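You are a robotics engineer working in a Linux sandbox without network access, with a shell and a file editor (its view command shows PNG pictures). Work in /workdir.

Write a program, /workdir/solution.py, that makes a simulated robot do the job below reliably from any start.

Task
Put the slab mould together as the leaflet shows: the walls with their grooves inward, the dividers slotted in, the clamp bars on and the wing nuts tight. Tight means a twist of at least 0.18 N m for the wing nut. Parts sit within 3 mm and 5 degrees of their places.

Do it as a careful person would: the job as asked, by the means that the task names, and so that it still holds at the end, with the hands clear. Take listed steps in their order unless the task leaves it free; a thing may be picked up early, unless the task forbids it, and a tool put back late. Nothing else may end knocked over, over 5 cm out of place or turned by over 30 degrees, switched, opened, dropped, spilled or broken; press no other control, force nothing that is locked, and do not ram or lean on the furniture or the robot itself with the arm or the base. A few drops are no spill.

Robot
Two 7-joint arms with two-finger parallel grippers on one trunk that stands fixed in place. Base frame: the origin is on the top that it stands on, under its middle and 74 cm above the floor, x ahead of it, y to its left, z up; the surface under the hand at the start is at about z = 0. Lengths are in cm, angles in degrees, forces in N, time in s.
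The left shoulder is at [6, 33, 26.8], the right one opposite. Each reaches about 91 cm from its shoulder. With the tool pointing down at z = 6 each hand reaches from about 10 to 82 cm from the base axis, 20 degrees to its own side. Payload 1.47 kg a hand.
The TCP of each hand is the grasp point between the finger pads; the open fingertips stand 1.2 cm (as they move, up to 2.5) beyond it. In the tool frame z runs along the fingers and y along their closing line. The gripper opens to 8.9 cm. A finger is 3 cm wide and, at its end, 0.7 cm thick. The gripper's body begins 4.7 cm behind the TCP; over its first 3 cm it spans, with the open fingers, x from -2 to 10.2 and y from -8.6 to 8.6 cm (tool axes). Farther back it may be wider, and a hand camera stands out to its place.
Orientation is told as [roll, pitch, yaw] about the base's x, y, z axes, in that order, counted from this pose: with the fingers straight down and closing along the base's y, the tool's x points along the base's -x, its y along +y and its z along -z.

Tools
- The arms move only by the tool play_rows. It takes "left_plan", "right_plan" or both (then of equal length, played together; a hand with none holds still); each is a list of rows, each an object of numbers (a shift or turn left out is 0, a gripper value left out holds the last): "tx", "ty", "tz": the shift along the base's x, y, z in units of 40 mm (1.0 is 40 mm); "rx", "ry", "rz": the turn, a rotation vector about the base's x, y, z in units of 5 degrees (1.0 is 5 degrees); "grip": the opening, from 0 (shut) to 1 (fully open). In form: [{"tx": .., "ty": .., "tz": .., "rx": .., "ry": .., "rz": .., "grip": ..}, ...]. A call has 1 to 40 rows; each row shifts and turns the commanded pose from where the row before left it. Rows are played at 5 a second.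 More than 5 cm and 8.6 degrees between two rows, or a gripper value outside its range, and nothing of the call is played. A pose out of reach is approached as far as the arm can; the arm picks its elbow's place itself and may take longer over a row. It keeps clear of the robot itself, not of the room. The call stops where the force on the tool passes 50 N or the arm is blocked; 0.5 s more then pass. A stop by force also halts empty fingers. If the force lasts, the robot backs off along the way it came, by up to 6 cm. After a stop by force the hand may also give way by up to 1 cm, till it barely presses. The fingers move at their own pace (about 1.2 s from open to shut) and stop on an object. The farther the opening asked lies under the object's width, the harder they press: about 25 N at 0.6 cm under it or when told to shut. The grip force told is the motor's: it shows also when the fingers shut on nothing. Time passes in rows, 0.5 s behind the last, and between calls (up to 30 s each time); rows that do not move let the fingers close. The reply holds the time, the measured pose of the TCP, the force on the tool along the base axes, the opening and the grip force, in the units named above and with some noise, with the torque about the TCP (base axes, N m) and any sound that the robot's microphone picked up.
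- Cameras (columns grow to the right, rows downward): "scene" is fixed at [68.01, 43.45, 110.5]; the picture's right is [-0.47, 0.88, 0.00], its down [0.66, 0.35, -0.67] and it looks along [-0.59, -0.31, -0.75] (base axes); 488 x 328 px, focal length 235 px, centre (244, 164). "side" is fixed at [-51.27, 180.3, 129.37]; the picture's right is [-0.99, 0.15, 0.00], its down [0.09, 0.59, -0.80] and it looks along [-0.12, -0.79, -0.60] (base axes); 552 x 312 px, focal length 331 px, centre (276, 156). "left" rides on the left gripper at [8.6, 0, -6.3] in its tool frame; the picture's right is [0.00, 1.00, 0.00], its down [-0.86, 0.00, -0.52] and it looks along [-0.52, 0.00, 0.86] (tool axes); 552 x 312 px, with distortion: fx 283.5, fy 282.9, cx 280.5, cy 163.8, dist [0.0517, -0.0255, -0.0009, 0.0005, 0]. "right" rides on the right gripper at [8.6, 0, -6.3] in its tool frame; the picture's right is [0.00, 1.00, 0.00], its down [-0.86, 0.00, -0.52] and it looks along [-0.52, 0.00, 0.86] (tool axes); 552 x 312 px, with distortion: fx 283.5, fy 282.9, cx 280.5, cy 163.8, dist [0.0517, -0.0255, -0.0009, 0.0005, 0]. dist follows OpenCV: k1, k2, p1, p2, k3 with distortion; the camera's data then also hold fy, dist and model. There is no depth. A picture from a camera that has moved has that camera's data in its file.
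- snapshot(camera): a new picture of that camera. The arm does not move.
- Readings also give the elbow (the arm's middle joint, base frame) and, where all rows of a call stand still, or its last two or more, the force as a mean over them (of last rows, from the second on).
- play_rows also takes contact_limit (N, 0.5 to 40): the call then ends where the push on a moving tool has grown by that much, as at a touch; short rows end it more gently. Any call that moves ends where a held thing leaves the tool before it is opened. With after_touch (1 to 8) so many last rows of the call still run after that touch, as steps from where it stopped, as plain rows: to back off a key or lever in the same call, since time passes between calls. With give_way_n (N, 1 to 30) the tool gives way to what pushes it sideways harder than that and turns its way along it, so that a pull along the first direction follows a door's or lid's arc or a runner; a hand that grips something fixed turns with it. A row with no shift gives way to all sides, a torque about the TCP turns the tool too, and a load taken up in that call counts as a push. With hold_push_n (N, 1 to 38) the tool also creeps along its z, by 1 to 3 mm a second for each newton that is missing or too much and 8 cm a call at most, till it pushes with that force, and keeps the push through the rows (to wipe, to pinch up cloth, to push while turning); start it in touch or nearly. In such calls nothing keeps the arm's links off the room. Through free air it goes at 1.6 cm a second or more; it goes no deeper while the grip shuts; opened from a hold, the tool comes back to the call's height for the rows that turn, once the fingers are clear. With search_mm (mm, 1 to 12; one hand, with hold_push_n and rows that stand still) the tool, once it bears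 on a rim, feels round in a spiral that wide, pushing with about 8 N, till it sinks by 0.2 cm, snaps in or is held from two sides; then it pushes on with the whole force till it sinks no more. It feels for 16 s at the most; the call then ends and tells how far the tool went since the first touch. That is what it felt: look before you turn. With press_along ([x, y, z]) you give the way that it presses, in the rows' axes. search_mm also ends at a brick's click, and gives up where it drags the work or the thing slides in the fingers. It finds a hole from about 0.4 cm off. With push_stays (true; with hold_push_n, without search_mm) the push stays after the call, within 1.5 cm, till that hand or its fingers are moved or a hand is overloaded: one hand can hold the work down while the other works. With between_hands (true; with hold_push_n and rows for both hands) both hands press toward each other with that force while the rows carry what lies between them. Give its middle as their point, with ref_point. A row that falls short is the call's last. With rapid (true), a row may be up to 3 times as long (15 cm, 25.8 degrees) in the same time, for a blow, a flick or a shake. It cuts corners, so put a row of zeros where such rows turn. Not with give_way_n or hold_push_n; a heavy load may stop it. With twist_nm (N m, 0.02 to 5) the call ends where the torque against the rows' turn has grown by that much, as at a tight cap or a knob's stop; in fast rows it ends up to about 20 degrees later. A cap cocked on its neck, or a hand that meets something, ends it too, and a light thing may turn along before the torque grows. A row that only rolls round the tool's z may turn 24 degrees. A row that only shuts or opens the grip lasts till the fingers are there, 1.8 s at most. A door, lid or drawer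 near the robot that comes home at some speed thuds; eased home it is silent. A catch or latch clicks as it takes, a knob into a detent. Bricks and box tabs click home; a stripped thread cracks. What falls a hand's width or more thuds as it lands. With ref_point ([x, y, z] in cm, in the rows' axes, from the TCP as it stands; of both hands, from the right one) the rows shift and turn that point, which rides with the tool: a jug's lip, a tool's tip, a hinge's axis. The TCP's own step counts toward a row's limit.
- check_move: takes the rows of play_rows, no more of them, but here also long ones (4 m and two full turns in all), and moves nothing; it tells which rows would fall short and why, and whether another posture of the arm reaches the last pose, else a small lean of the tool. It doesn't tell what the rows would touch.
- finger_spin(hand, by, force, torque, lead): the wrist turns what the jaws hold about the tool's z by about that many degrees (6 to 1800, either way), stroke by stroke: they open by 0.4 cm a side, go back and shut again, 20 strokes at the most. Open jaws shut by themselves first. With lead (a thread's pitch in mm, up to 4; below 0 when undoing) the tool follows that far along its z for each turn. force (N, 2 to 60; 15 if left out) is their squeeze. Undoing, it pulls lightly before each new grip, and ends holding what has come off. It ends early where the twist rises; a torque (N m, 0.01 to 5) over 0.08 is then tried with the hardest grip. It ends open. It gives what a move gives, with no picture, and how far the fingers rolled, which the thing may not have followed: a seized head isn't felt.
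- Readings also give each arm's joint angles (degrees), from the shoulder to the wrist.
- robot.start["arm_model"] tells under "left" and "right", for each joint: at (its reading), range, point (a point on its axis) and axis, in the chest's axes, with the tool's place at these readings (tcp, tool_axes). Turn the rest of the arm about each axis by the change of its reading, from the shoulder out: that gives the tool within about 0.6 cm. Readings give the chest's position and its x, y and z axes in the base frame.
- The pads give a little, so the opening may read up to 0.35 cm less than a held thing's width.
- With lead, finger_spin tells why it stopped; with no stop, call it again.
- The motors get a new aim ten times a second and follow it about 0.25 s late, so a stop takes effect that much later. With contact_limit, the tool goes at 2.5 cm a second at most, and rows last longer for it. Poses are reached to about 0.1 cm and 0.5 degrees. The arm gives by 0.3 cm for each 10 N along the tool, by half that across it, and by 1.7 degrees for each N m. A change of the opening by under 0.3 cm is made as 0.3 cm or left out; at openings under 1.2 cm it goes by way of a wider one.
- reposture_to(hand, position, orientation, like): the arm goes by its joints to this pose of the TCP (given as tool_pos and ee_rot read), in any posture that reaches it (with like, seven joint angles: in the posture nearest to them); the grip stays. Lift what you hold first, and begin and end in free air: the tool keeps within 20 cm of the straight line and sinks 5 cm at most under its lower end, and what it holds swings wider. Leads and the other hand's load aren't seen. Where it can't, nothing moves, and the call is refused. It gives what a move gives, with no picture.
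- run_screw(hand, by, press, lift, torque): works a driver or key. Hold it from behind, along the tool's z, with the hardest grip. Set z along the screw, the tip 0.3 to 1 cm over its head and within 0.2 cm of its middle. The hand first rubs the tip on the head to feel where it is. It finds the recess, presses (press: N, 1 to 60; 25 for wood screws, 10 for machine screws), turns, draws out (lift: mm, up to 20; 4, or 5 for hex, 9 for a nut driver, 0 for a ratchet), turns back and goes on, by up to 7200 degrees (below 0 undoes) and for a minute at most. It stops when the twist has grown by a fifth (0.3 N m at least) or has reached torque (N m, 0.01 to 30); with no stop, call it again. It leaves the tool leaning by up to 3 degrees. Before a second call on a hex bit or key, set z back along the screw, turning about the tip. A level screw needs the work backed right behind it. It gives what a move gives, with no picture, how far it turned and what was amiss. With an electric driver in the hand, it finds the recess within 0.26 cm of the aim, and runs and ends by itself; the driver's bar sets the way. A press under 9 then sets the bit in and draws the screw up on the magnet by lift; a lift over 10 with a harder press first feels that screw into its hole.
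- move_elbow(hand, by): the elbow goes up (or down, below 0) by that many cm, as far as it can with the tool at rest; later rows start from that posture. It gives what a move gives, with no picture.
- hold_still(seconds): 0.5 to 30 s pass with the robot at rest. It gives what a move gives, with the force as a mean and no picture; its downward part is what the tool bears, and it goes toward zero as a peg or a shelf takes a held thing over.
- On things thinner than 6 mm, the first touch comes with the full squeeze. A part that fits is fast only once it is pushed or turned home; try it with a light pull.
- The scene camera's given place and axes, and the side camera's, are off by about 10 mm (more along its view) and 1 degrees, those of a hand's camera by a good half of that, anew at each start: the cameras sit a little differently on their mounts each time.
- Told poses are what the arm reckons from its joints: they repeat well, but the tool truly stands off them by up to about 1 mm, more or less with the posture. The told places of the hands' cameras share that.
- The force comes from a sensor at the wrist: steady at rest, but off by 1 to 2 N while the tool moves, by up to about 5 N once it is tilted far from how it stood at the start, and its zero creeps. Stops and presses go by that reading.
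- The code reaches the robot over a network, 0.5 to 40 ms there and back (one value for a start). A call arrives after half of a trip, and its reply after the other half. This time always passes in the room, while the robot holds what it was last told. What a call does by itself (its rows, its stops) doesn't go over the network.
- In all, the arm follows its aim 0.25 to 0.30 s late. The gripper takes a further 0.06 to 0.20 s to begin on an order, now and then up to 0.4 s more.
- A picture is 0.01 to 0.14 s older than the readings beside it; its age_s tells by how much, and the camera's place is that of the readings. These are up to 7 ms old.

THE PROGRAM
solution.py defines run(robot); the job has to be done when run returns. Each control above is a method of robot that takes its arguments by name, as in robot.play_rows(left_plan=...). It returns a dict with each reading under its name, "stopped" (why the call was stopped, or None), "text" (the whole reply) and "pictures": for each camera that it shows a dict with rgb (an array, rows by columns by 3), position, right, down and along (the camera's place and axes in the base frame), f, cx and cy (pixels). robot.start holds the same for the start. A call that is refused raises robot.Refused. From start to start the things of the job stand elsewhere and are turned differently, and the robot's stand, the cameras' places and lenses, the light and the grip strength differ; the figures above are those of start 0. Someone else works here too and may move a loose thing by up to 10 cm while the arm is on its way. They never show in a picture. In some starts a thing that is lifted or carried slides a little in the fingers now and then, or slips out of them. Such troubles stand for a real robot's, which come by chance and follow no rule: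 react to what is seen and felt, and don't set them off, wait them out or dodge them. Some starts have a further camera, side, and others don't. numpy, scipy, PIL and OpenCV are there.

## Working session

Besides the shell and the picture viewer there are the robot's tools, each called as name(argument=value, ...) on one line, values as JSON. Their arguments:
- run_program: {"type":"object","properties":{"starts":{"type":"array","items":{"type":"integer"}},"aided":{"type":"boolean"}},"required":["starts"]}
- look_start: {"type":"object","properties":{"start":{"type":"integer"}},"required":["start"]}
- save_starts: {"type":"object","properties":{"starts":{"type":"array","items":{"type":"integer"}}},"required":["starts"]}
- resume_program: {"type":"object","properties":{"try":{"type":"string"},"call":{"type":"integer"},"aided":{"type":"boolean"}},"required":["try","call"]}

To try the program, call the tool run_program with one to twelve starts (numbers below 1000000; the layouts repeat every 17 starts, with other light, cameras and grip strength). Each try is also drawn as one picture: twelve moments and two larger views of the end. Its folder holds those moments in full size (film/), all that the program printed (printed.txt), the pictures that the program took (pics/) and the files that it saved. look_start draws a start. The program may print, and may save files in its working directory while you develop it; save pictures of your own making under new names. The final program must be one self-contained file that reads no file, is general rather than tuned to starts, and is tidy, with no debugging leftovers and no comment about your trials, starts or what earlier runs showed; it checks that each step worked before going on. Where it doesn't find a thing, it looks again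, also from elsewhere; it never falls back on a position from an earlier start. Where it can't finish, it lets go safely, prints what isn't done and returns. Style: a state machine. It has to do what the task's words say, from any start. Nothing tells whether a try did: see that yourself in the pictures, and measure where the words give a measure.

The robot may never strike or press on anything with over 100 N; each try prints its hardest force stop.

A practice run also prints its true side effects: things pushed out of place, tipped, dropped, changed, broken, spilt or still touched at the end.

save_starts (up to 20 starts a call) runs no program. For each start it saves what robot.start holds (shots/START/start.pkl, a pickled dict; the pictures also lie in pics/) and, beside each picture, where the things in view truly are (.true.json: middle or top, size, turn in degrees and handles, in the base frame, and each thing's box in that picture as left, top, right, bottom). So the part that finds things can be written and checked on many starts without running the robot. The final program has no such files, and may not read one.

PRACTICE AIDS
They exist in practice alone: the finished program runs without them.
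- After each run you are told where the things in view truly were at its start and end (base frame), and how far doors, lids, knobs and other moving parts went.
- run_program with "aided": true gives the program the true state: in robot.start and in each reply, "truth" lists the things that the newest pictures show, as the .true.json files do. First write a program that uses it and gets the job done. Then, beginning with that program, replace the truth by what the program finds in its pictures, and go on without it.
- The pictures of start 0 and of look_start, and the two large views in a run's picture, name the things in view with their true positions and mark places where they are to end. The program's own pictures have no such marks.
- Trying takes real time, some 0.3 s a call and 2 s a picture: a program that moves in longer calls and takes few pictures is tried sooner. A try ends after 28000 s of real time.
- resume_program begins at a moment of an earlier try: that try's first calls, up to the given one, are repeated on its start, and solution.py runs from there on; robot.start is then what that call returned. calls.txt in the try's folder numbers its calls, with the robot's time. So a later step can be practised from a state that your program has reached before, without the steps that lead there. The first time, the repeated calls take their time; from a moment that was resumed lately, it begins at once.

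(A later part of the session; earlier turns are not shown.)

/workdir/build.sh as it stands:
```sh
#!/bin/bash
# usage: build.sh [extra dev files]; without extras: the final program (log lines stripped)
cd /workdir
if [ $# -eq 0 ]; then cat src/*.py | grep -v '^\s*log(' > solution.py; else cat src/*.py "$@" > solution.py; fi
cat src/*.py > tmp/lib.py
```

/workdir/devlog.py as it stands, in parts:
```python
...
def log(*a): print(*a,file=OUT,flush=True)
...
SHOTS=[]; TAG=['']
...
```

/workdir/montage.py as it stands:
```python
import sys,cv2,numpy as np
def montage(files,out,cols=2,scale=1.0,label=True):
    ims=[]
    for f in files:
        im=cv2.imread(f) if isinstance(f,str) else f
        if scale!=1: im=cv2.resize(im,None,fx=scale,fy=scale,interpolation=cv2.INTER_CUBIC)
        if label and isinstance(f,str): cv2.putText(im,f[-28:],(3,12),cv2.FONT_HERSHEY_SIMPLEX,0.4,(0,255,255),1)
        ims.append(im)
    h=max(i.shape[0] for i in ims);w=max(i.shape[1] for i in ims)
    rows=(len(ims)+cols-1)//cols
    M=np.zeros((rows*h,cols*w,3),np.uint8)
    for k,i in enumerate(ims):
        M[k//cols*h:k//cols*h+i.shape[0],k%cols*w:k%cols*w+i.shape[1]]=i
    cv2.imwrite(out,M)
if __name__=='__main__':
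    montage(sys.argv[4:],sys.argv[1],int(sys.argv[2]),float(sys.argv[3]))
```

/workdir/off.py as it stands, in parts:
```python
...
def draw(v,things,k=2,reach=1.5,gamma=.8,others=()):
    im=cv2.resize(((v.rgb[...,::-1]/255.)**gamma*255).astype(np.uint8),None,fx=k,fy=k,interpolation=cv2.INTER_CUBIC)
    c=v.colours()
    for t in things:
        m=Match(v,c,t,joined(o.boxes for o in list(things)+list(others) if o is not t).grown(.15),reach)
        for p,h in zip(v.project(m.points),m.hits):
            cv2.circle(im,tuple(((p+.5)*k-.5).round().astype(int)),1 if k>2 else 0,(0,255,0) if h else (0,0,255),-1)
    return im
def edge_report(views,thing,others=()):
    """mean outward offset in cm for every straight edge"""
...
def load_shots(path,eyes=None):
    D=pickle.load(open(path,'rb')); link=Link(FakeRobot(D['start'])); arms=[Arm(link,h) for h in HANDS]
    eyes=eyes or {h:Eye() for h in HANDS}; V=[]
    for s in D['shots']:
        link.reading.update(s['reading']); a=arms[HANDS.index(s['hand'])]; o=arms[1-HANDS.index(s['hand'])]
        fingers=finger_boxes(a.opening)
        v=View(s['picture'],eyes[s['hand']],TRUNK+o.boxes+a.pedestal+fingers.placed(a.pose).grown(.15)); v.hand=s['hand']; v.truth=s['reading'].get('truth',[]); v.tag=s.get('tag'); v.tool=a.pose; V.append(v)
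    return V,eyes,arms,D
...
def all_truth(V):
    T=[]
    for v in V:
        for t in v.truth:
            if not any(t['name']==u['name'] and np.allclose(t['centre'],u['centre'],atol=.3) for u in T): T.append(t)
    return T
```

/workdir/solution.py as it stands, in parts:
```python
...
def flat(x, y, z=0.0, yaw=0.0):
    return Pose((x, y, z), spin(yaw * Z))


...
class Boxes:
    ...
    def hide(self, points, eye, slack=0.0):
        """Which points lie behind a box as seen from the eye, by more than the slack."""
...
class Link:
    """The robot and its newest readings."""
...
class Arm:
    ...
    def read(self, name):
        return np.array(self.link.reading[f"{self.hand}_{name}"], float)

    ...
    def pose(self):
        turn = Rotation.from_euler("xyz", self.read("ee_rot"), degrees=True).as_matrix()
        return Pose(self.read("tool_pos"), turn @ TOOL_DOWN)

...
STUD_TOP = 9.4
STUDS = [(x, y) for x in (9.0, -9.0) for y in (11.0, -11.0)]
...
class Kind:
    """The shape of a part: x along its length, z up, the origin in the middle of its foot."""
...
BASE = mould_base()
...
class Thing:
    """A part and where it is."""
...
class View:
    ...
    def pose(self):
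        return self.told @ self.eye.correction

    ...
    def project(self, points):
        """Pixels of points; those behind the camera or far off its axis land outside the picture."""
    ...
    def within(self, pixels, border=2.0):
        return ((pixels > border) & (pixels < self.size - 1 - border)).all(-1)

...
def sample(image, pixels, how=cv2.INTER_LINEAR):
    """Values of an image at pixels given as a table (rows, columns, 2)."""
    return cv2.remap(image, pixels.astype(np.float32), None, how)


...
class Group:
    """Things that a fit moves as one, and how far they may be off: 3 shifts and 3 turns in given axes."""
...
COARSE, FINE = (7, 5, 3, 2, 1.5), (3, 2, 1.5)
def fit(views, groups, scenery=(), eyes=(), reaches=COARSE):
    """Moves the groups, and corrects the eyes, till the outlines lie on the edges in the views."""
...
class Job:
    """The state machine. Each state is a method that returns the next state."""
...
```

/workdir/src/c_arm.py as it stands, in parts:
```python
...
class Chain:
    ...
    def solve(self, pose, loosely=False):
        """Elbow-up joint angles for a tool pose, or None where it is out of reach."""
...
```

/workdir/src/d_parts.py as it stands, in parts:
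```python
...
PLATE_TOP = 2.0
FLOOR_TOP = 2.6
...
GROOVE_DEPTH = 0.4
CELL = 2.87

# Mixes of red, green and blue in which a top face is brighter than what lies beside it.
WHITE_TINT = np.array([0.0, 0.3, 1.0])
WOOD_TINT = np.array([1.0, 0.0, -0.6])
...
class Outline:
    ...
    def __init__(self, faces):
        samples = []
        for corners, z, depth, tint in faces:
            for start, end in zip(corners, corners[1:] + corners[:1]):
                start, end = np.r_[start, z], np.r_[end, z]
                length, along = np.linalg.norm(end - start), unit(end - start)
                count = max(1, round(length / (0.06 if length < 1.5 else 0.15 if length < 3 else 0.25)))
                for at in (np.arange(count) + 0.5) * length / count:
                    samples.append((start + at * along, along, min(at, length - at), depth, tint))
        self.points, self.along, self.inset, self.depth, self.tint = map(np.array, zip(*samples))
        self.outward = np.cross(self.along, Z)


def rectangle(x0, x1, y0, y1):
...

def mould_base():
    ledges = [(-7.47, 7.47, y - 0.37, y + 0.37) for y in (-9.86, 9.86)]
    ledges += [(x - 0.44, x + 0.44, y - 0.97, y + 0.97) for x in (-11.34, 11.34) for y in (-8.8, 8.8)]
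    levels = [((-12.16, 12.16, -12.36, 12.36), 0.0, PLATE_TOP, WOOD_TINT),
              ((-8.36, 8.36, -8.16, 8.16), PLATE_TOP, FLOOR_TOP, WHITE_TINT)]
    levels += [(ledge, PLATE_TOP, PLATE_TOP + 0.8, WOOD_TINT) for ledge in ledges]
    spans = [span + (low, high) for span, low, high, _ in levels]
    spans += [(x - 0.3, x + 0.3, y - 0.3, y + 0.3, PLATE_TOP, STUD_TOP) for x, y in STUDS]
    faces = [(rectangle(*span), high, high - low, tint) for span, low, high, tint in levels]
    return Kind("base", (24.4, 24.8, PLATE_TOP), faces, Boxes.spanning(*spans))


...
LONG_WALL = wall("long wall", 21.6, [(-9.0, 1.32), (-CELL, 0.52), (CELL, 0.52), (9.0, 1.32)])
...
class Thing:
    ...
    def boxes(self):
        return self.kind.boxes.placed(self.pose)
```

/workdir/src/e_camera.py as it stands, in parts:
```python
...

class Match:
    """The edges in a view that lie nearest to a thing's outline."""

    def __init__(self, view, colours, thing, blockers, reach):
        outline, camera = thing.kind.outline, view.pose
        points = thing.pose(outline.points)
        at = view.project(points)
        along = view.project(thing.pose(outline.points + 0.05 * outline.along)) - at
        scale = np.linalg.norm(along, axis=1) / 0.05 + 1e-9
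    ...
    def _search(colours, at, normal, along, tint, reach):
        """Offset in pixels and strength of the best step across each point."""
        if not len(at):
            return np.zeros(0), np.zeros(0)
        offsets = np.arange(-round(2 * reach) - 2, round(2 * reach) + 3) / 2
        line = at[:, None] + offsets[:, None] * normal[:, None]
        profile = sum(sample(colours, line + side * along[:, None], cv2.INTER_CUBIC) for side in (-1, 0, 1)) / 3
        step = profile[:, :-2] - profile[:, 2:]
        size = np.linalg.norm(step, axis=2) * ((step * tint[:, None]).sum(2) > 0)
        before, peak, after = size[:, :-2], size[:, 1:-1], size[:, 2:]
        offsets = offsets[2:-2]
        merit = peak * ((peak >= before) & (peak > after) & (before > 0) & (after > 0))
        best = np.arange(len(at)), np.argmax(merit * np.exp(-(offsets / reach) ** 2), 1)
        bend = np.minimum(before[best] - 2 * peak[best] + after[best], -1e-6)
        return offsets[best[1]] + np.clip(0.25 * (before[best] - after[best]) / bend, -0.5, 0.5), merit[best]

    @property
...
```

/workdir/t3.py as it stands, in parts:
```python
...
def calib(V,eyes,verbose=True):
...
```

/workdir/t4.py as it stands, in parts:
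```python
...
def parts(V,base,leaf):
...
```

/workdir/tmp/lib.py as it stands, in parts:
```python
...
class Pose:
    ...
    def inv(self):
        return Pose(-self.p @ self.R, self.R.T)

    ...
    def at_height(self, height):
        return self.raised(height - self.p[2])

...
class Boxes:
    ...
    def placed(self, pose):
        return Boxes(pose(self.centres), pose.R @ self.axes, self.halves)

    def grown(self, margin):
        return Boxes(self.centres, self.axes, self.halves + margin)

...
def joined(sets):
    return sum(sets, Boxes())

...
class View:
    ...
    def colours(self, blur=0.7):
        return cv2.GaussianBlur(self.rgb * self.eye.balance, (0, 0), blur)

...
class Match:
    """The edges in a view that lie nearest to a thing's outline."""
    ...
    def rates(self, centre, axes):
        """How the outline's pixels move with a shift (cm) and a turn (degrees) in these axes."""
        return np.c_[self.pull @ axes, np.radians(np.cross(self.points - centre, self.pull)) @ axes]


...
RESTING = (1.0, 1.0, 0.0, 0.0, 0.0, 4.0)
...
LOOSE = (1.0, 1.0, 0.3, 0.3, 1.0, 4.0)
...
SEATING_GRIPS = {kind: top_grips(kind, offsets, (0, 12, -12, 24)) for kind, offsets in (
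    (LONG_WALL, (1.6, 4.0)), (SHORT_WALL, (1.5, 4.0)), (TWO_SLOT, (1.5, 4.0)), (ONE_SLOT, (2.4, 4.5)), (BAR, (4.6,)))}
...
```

View /workdir/tmp/m1.png

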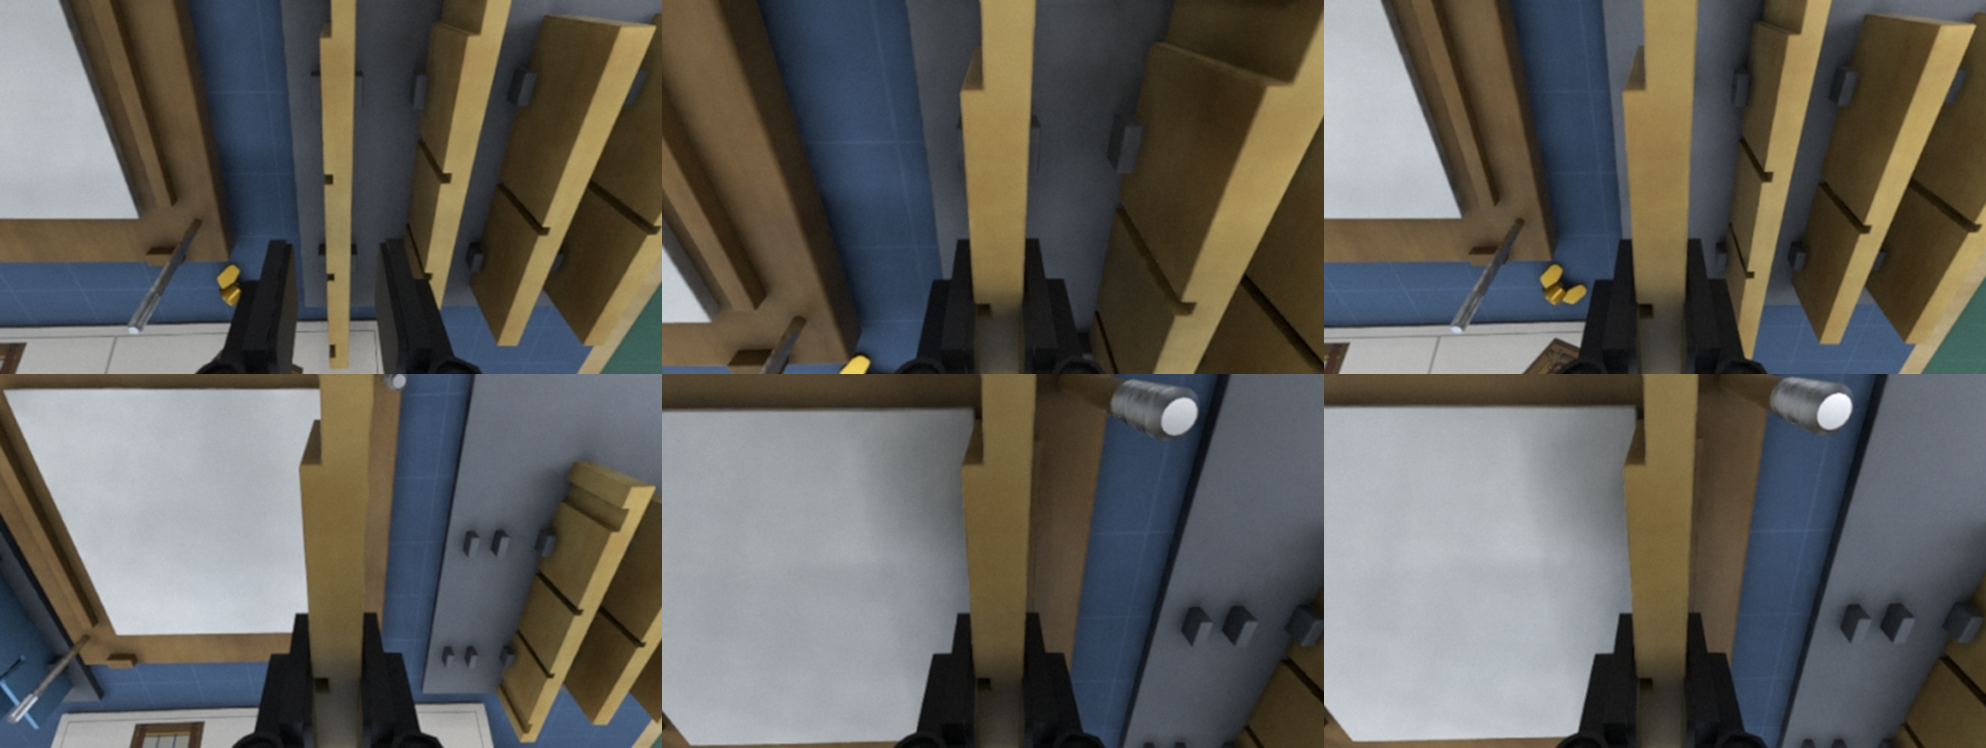

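View /workdir/runs/013_start0/film.png

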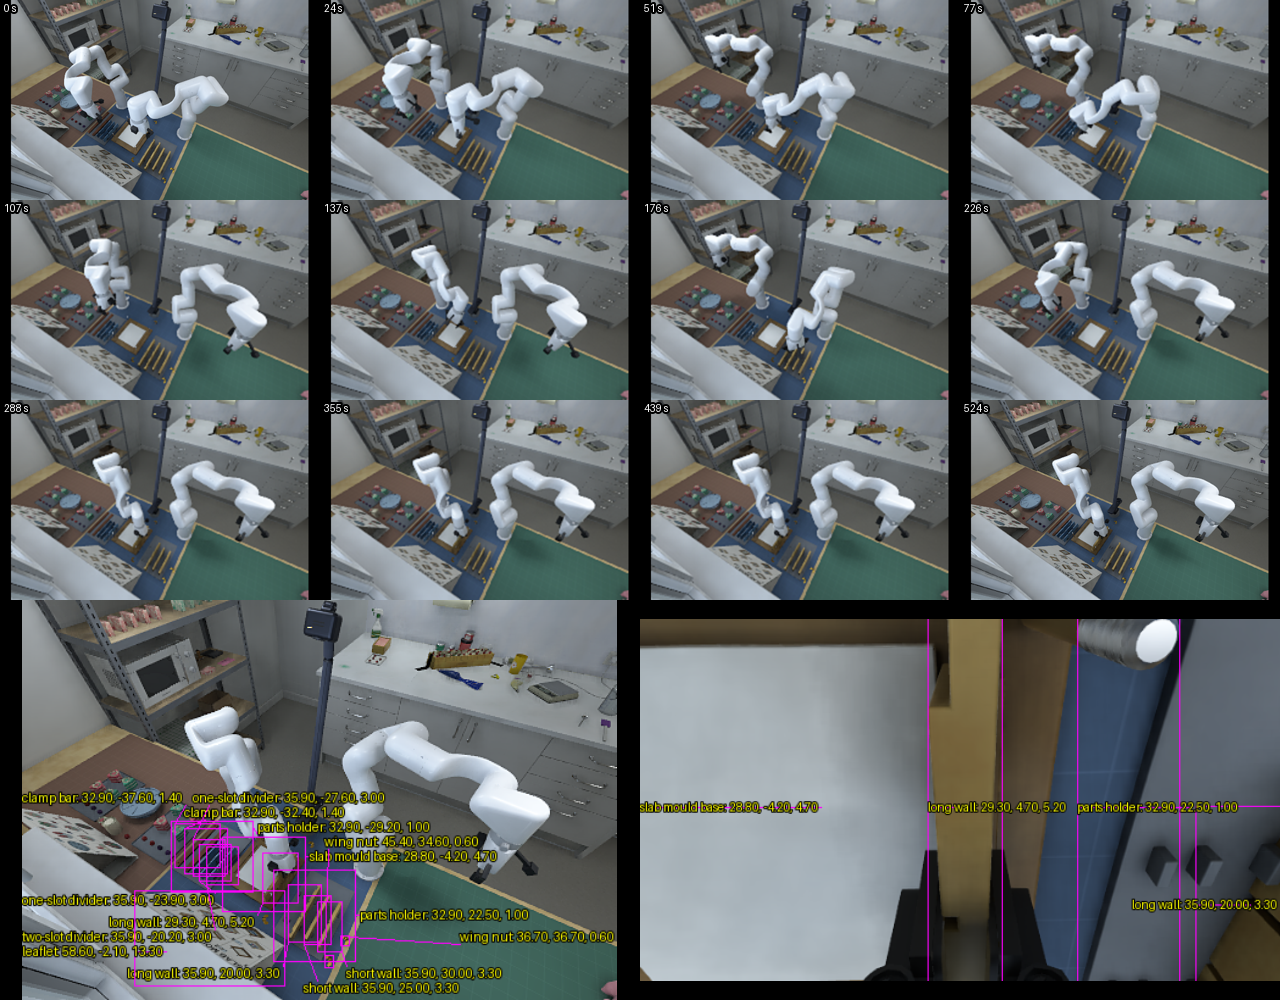

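```bash
cd /workdir; cat >> devlog.py <<'E'
import io, base64, zlib
CALLS=[0]
_call=Link.call
def _c(self,name,**k):
    r=_call(self,name,**k); CALLS[0]+=1; return r
Link.call=_c
def _named():
    d={k:v for k,v in globals().items() if isinstance(v,(type,Kind)) and getattr(v,'__module__','')==Kind.__module__}
    return d
class _P(pickle.Pickler):
    def persistent_id(s,o):
        if isinstance(o,Link): return 'link'
        if isinstance(o,View): return 'view'
        return s.names.get(id(o))
def save_state(job,state):
    f=io.BytesIO(); p=_P(f); p.names={id(v):k for k,v in _named().items()}; p.dump((job,state.__name__))
    STATES[CALLS[0]]=base64.b64encode(zlib.compress(f.getvalue())).decode()
STATES={}
def load_state(robot,text):
    link=Link(robot)
    class U(pickle.Unpickler):
        def persistent_load(s,k): return link if k=='link' else None if k=='view' else globals()[k]
    job,name=U(io.BytesIO(zlib.decompress(base64.b64decode(text)))).load()
    job.views=[]
    return job,getattr(job,name)
def dump(robot):
    pickle.dump(dict(shots=SHOTS,start={k:v for k,v in robot.start.items() if k!='pictures'}),open('shots.pkl','wb'))
    pickle.dump(STATES,open('states.pkl','wb'))
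RESUME=None
E
cat > exp5.py <<'E'

def run(robot):
    if RESUME: CALLS[0]=RESUME[0]; job,state=load_state(robot,RESUME[1])
    else: job=Job(robot); state=job.look_around
    t0=time.time()
    try:
        while state:
            save_state(job,state)
            TAG[0]=state.__name__; log('==',state.__name__,'call',CALLS[0],'real',round(time.time()-t0),'clock',job.arms[0].link.reading['clock'],'shot',len(SHOTS)); state=state()
        log('end',round(time.time()-t0),len(SHOTS))
    except Trouble as e: print('trouble',e)
    finally: dump(robot)
E
cat > res.sh <<'E'
#!/bin/bash
# usage: res.sh RUN CALL [exp]  -> solution.py that resumes there
cd /workdir; python - "$1" "$2" <<'P'
import pickle,sys
S=pickle.load(open(f'runs/{sys.argv[1]}/states.pkl','rb')); c=int(sys.argv[2])
open('tmp/resume.py','w').write(f'\nRESUME=({c},{S[c]!r})\n')
P
./build.sh devlog.py tmp/resume.py ${3:-exp5.py}
E
chmod +x res.sh
cat > t5.py <<'E'
exec(open('off.py').read())
V,eyes,arms,D=load_shots('runs/013_start0/shots.pkl')
eyes['left'].error=np.array([0.107,0.222,-0.265,0.229,-0.029,0.073]); eyes['right'].error=np.array([-0.021,0.146,0.442,-0.634,0.271,0.586])
base=Thing(BASE,flat(28.776,-4.214,-.05,179.2))
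ims=[]
for i in list(range(10,24))+[32,33,34,35,36,37]:
    v=V[i]; b=Thing(BASE,base.pose); g=Group([b],(1,1,.3,0,0,3)); 
    if i<33: fit([v],[g],reaches=FINE)
    for x,y in STUDS:
        p=b.pose([x,y,STUD_TOP]); px=v.project(p[None])[0]; d=np.linalg.norm(p-v.pose.p)
        if v.within(px,12) and d<24 and not v.robot_boxes.hide(p[None],v.pose.p)[0]:
            s=np.linspace(-.7,.7,140); grid=p+np.stack(np.meshgrid(s,-s,[0.]),-1)[:,:,0]
            im=sample(v.rgb,v.project(grid),cv2.INTER_CUBIC)[...,::-1].copy(); cv2.circle(im,(70,70),20,(0,0,255),1); cv2.putText(im,f'{i} {d:.0f}',(2,12),0,.4,(0,255,255)); ims.append(im)
montage(ims,'tmp/m1.png',9,1.4)
E
python t5.py
```

```text
(no output)
```

View /workdir/tmp/m1.png

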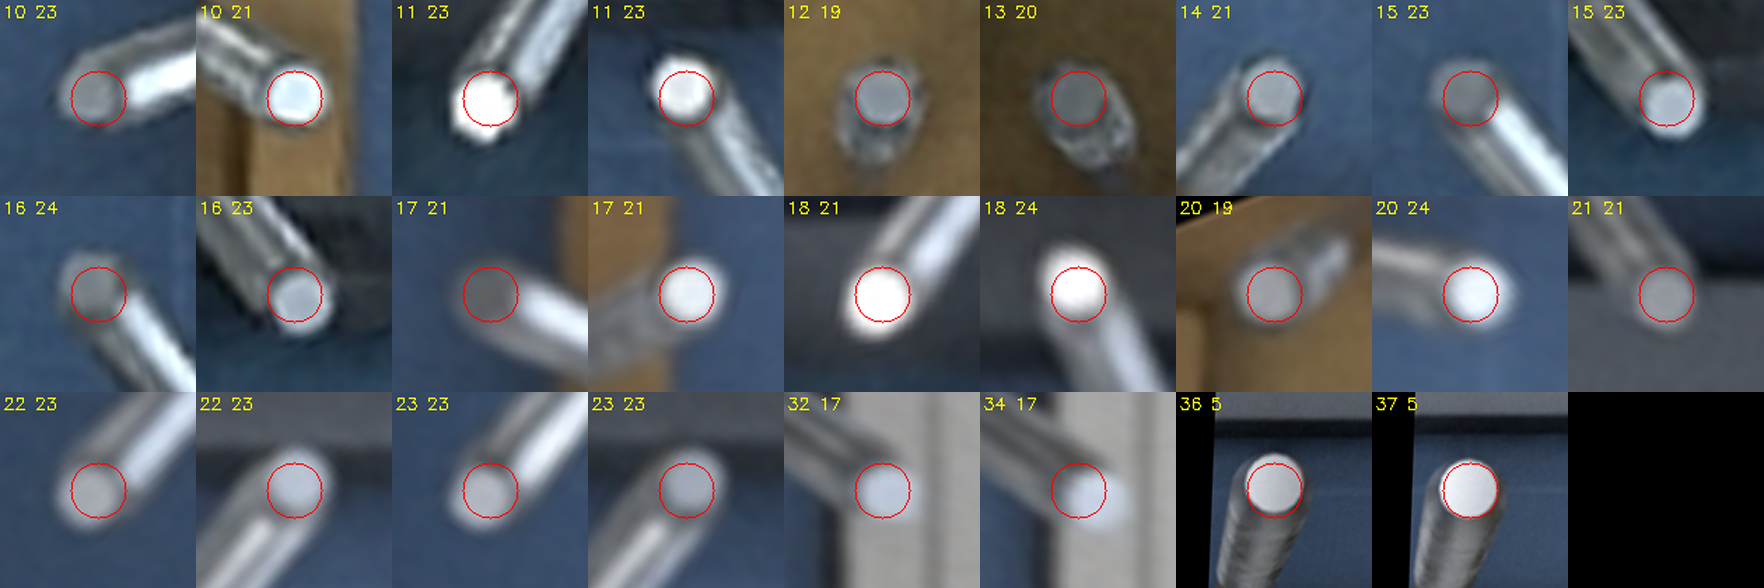

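```bash
cd /workdir; cat > ba.py <<'E'
exec(open('t4.py').read().split("if __name__=='__main__':\n  for p in sys.argv[1:]:\n    V,eyes,arms,D=load_shots(p); T=all_truth(V)\n    base,leaf=calib(V,eyes); P")[0])
import scipy.sparse as sp, scipy.sparse.linalg as sl
rows=[]; names={}; prior={}
def col(k,s): 
    if k not in names: names[k]=len(names); prior[k]=s
    return names[k]
I=[];J=[];A=[];B=[];Wt=[]; n=0; meta=[]
for r,p in enumerate(sys.argv[1:]):
    V,eyes,arms,D=load_shots(p); V=[v for v in V if v.tag in('look_around','calibrate','survey','nuts')]
    base,leaf=calib(V,eyes); P=parts(V,base,leaf); E=list(eyes.values())
    base.pose=base.pose.at_height(0); P=[t for t in P if abs(t.pose.p[2]-.8)<.13]
    for t in P: t.pose=flat(*t.pose.p[:2],.8,t.pose.yaw)
    G=[Group([t],RESTING) for t in [base]+P]; fit(V,G,eyes=E,reaches=(5,)+FINE)
    for i,v in enumerate(V):
        c=v.colours()
        for k,t in enumerate([base]+P):
            m=Match(v,c,t,joined(o.boxes for o in P+[base] if o is not t).grown(.15),2)
            ok=m.strength>5
            if not ok.any(): continue
            o=t.kind.outline; idx=m.index[ok]; N=ok.sum(); ii=n+np.arange(N); n+=N
            def add(cols,vals): I.append(ii); J.append(np.broadcast_to(cols,N)); A.append(vals)
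            R=m.rates(t.pose.p,t.pose.R)[ok]
            for d in (0,1,5): add(col(('thing',r,k,d),3),R[:,d])
            Rv=-m.rates(v.pose.p,v.pose.R)[ok]; Rt=-m.rates(v.tool(-15*Z),v.pose.R)[ok]
            for d in range(6): add(col(('eye',r,v.hand,d),1),Rv[:,d]); add(col(('view',r,i,d),.04 if d<3 else .06),Rt[:,d])
            out=(m.pull[ok]*(o.outward[idx]@t.pose.R.T)).sum(1)
            at=(o.points[idx]*o.outward[idx]).sum(1); ax=np.abs(o.outward[idx][:,0])
            nm=t.kind.name
            keys=[(nm,'out','x' if a>.99 else 'y' if a<.01 else 'o',round(float(b),2) if a>.99 or a<.01 else 0,round(float(z),2)) for a,b,z in zip(ax,at,o.points[idx][:,2])]
            add(np.array([col(k_,.2) for k_ in keys]),out)
            add(np.array([col((nm,'z',round(float(z),2)),.2 if t is base else .02) for z in o.points[idx][:,2]]),m.pull[ok][:,2])
            add(np.array([col(('pxbias',nm,round(float(z),2)),.3) for z in o.points[idx][:,2]]),np.ones(N))
            B.append(m.offset[ok]); Wt.append(np.clip((m.strength[ok]-2)/8,0,1))
M=sp.csr_matrix((np.concatenate(A),(np.concatenate(I),np.concatenate(J))),shape=(n,len(names))); b=np.concatenate(B); w=np.concatenate(Wt)/.6**2
pr=np.array([prior[k] for k in names]); x=np.zeros(len(names))
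for s in (1,.6,.4,.3,.25,.25,.25):
    t=w/(1+((b-M@x)/s)**2); Nn=(M.T@sp.diags(t)@M).toarray()+np.diag(pr**-2.); x=np.linalg.solve(Nn,M.T@(t*b))
sd=np.sqrt(np.diag(np.linalg.inv(Nn))); print('mad',np.median(abs(b-M@x)))
for k in sorted((k for k in names if k[0] not in('thing','eye','view')),key=str): print(k,'%.3f +- %.3f'%(x[names[k]],sd[names[k]]))
for d in range(6): print('view sd',d,np.std([x[names[k]] for k in names if k[0]=='view' and k[3]==d and sd[names[k]]<(.03 if d<3 else .05)]))
print([(k[1:],round(x[names[k]],2)) for k in names if k[0]=='eye'])
E
python ba.py runs/012_start1/shots.pkl runs/012_start13/shots.pkl runs/013_start0/shots.pkl 2>&1 | cut -c1-900
```

```text
calib [0.36, 0.95] [ 60.19  -35.283  -0.046] 137.53885259712752 [array([ 0.167,  0.138,  0.766,  0.102, -0.327, -0.031]), array([ 0.397, -0.004,  0.58 ,  0.261,  0.149,  0.542])]
calib [0.32, 0.86] [30.037 27.883 -0.029] 89.08287955938466 [array([ 0.309, -0.513,  0.04 ,  0.328, -0.37 , -0.292]), array([ 0.133,  0.186, -1.809, -0.029, -0.086, -0.563])]
calib [0.26, 0.97] [28.776 -4.214 -0.05 ] 179.1986729540171 [array([ 0.095,  0.205, -0.302,  0.185, -0.015,  0.078]), array([-0.014,  0.143,  0.413, -0.638,  0.266,  0.582])]
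mad 0.08151892678092335
('base', 'out', 'x', -10.9, 2.8) 0.010 +- 0.004
('base', 'out', 'x', 11.78, 2.8) -0.043 +- 0.004
('base', 'out', 'x', 12.16, 2.0) -0.015 +- 0.004
('base', 'out', 'x', 7.47, 2.8) -0.012 +- 0.004
('base', 'out', 'x', 8.36, 2.6) -0.034 +- 0.003
('base', 'out', 'y', -7.83, 2.8) -0.007 +- 0.004
('base', 'out', 'y', -9.49, 2.8) 0.008 +- 0.004
('base', 'out', 'y', 10.23, 2.8) -0.021 +- 0.004
('base', 'out', 'y', 12.36, 2.0) -0.018 +- 0.004
('base', 'out', 'y', 8.16, 2.6) -0.030 +- 0.003
('base', 'out', 'y', 9.77, 2.8) -0.006 +- 0.004
('base', 'z', 2.0) -0.053 +- 0.009
('base', 'z', 2.6) -0.006 +- 0.009
('base', 'z', 2.8) -0.018 +- 0.009
('clamp bar', 'out', 'o', 0, 1.2) -0.030 +- 0.048
('clamp bar', 'out', 'x', 12.2, 1.2) -0.011 +- 0.007
('clamp bar', 'out', 'y', 1.1, 1.2) -0.013 +- 0.004
('clamp bar', 'z', 1.2) -0.008 +- 0.009
('long wall', 'out', 'x', -3.13, 5.0) -0.008 +- 0.005
('long wall', 'out', 'x', -9.66, 5.0) -0.008 +- 0.006
('long wall', 'out', 'x', 10.8, 5.0) -0.025 +- 0.003
('long wall', 'out', 'x', 2.61, 5.0) -0.008 +- 0.005
('long wall', 'out', 'x', 8.34, 5.0) -0.013 +- 0.006
('long wall', 'out', 'y', 0.2, 5.0) -0.018 +- 0.002
('long wall', 'out', 'y', 0.6, 5.0) -0.021 +- 0.002
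('long wall', 'z', 5.0) 0.004 +- 0.009
('one-slot divider', 'out', 'x', 8.54, 4.4) -0.041 +- 0.010
('one-slot divider', 'out', 'y', 0.2, 4.4) -0.046 +- 0.002
('one-slot divider', 'z', 4.4) -0.021 +- 0.009
('pxbias', 'base', 2.0) 0.148 +- 0.019
('pxbias', 'base', 2.6) 0.222 +- 0.027
('pxbias', 'base', 2.8) 0.126 +- 0.023
('pxbias', 'clamp bar', 1.2) 0.071 +- 0.030
('pxbias', 'long wall', 5.0) 0.173 +- 0.013
('pxbias', 'one-slot divider', 4.4) 0.516 +- 0.020
('pxbias', 'short wall', 5.0) 0.170 +- 0.019
('pxbias', 'two-slot divider', 4.4) 0.463 +- 0.023
('short wall', 'out', 'x', -0.26, 5.0) -0.005 +- 0.007
('short wall', 'out', 'x', 8.54, 5.0) -0.012 +- 0.004
('short wall', 'out', 'y', 0.2, 5.0) -0.013 +- 0.007
('short wall', 'out', 'y', 0.6, 5.0) -0.020 +- 0.002
('short wall', 'z', 5.0) 0.008 +- 0.009
('two-slot divider', 'out', 'x', -3.13, 4.4) -0.114 +- 0.007
('two-slot divider', 'out', 'x', 2.61, 4.4) -0.125 +- 0.007
('two-slot divider', 'out', 'x', 8.74, 4.4) -0.127 +- 0.009
('two-slot divider', 'out', 'y', 0.2, 4.4) -0.037 +- 0.002
('two-slot divider', 'z', 4.4) -0.027 +- 0.009
view sd 0 0.016297757903489057
view sd 1 0.022172728604208186
view sd 2 0.021897454458422755
view sd 3 0.047665462686724835
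view sd 4 0.04284848211184573
view sd 5 0.040075679428854524
[((0, 'left', 0), np.float64(0.01)), ((0, 'left', 1), np.float64(-0.03)), ((0, 'left', 2), np.float64(0.01)), ((0, 'left', 3), np.float64(-0.06)), ((0, 'left', 4), np.float64(0.01)), ((0, 'left', 5), np.float64(0.01)), ((0, 'right', 0), np.float64(-0.05)), ((0, 'right', 1), np.float64(-0.01)), ((0, 'right', 2), np.float64(0.0)), ((0, 'right', 3), np.float64(0.0)), ((0, 'right', 4), np.float64(0.08)), ((0, 'right', 5), np.float64(-0.04)), ((1, 'left', 0), np.float64(-0.0)), ((1, 'left', 1), np.float64(-0.0)), ((1, 'left', 2), np.float64(0.03)), ((1, 'left', 3), np.float64(-0.02)), ((1, 'left', 4), np.float64(-0.01)), ((1, 'left', 5), np.float64(-0.01)), ((1, 'right', 0), np.float64(-0.01)), ((1, 'right', 1), np.float64(-0.07)), ((1, 'right', 2), np.float64(0.01)), ((1, 'right', 3), np.float64(-0.11)), ((1, 'right', 4), np.float64(0.02)), ((1, 'right', 5), np.float64(-0.06)), ((2, 'left', 
```

```bash
cd /workdir; python - <<'E'
def sub(f,a,b,n=1):
    s=open(f).read(); assert a in s,(f,a); open(f,'w').write(s.replace(a,b) if n==0 else s.replace(a,b,n))
sub('src/d_parts.py','''        self.outward = np.cross(self.along, Z)
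''','''        self.outward = np.cross(self.along, Z)
        self.points -= ROUNDING * self.outward
''')
sub('src/d_parts.py','''CELL = 2.87
''','''CELL = 2.87
ROUNDING = 0.018
''')
s=open('src/d_parts.py').read(); a=s.index('def mould_base'); b=s.index('    levels += ')
s=s[:a]+'''def mould_base():
    ledges = [(-7.475, 7.475, y - 0.38, y + 0.38) for y in (-9.845, 9.845)]
    ledges += [(x - 0.44, x + 0.44, y - 0.98, y + 0.98) for x in (-11.315, 11.315) for y in (-8.8, 8.8)]
    levels = [((-12.165, 12.165, -12.36, 12.36), 0.0, PLATE_TOP - 0.045, WOOD_TINT),
              ((-8.345, 8.345, -8.145, 8.145), PLATE_TOP, FLOOR_TOP, WHITE_TINT)]
'''+s[b:]
open('src/d_parts.py','w').write(s)
sub('src/e_camera.py','''        best = np.arange(len(at)), np.argmax(merit * np.exp(-(offsets / reach) ** 2), 1)
        bend = np.minimum(before[best] - 2 * peak[best] + after[best], -1e-6)
        return offsets[best[1]] + np.clip(0.25 * (before[best] - after[best]) / bend, -0.5, 0.5), merit[best]''','''        best = np.arange(len(at)), np.argmax(merit * np.exp(-(offsets / reach) ** 2), 1)
        bend = np.minimum(before[best] - 2 * peak[best] + after[best], -1e-6)
        between = np.clip(0.25 * (before[best] - after[best]) / bend, -0.5, 0.5)
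        return offsets[best[1]] + between - GLARE, merit[best]''')
sub('src/e_camera.py','''class Match:''','''GLARE = 0.17  # pixels by which a bright face seems larger than it is


class Match:''')
E
./build.sh devlog.py exp5.py
cat > t6.py <<'E'
exec(open('t4.py').read().split("if __name__=='__main__':\n  for p in sys.argv[1:]:\n    V,eyes,arms,D=load_shots(p); T=all_truth(V)\n    base,leaf=calib(V,eyes); P")[0])
V,eyes,arms,D=load_shots('runs/013_start0/shots.pkl')
base,leaf=calib(V,eyes); P=parts(V,base,leaf); E=list(eyes.values())
G=[Group([base],(1,1,.02,0,0,4))]+[Group([t],LOOSE) for t in P]; fit(V[:32],G,eyes=E,reaches=(5,)+FINE); print([e.error for e in E],base.pose.p,base.pose.yaw,[round(t.pose.p[2],2) for t in P])
base.pose=base.pose.at_height(0)
ims=[]
for ids in ([32],[34],[35],[36],[37],[35,36],[35,36,37]):
    W=[V[i] for i in ids]
    for v in W:
        if not hasattr(v,'done') and v is not V[32]: v.robot_boxes=v.robot_boxes+LONG_WALL.boxes.placed(v.tool@SEATING_GRIPS[LONG_WALL][0].pose.inv()).grown(.15); v.done=1
    b=Thing(BASE,base.pose); g=Group([b],(.3,.3,.1,0,0,3)); fit(W,[g]); print(ids,g.quality,g.seen,g.total[[0,1,2,5]],g.spread[[0,1,2,5]])
    if len(ids)==1: ims.append(draw(W[0],[b],1))
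    if ids==[35]: edge_report(W,b)
v=V[37]
for x,y in STUDS:
    p=b.pose([x,y,STUD_TOP]); px=v.project(p[None])[0]
    if v.within(px,12):
        s=np.linspace(-.7,.7,280); grid=p+np.stack(np.meshgrid(s,-s,[0.]),-1)[:,:,0]
        im=sample(v.rgb,v.project(grid),cv2.INTER_CUBIC)[...,::-1].copy(); cv2.circle(im,(140,140),42,(0,0,255),1); ims.append(im)
montage(ims,'tmp/m1.png',3,1.15)
E
python t6.py
```

```text
calib [0.26, 0.97] [28.778 -4.214 -0.047] 179.20146460928143 [array([ 0.092,  0.217, -0.268,  0.203, -0.011,  0.076]), array([-0.013,  0.152,  0.449, -0.621,  0.264,  0.583])]
[array([ 0.103,  0.224, -0.263,  0.224, -0.026,  0.077]), array([-0.019,  0.138,  0.445, -0.653,  0.267,  0.586])] [28.777 -4.213 -0.051] 179.20424111222647 [np.float64(0.75), np.float64(0.75), np.float64(0.76), np.float64(0.76), np.float64(0.74), np.float64(0.74), np.float64(0.74), np.float64(0.74), np.float64(0.75)]
[32] 0.954225352112676 284 [-0.013 -0.025 -0.042 -0.151] [0.019 0.013 0.022 0.042]
[34] 0.9469964664310954 283 [-0.038 -0.    -0.034 -0.096] [0.019 0.013 0.022 0.042]
[35] 0.9875930521091811 403 [-0.137  0.013 -0.106 -0.209] [0.01  0.005 0.007 0.037]
  n [-1.  0.] at 8.33 z 2.6 N 51 cm -0.014 px -0.12 mad 0.07
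  n [-1.  0.] at 11.74 z 2.8 N 11 cm 0.028 px 0.19 mad 0.05
  n [-1.  0.] at 12.15 z 1.96 N 49 cm 0.020 px 0.13 mad 0.07
  n [ 0. -1.] at -9.48 z 2.8 N 49 cm 0.020 px 0.23 mad 0.07
  n [ 0. -1.] at 12.34 z 1.96 N 56 cm -0.001 px -0.02 mad 0.18
  n [0. 1.] at 8.13 z 2.6 N 65 cm 0.005 px 0.05 mad 0.10
  n [0. 1.] at 10.21 z 2.8 N 42 cm -0.010 px -0.10 mad 0.15
  n [0. 1.] at 12.34 z 1.96 N 45 cm 0.019 px 0.19 mad 0.08
  n [1. 0.] at -10.89 z 2.8 N 11 cm 0.013 px 0.10 mad 0.04
[36] 1.0 51 [-0.004 -0.021 -0.016 -0.009] [0.3   0.005 0.011 0.077]
[37] 1.0 76 [-0.005  0.01  -0.027 -0.017] [0.025 0.005 0.011 0.078]
[35, 36] 0.9801324503311258 453 [-0.106 -0.015 -0.074 -0.228] [0.009 0.004 0.005 0.034]
[35, 36, 37] 0.9622641509433962 530 [-0.112 -0.005 -0.083 -0.215] [0.009 0.003 0.005 0.033]
```

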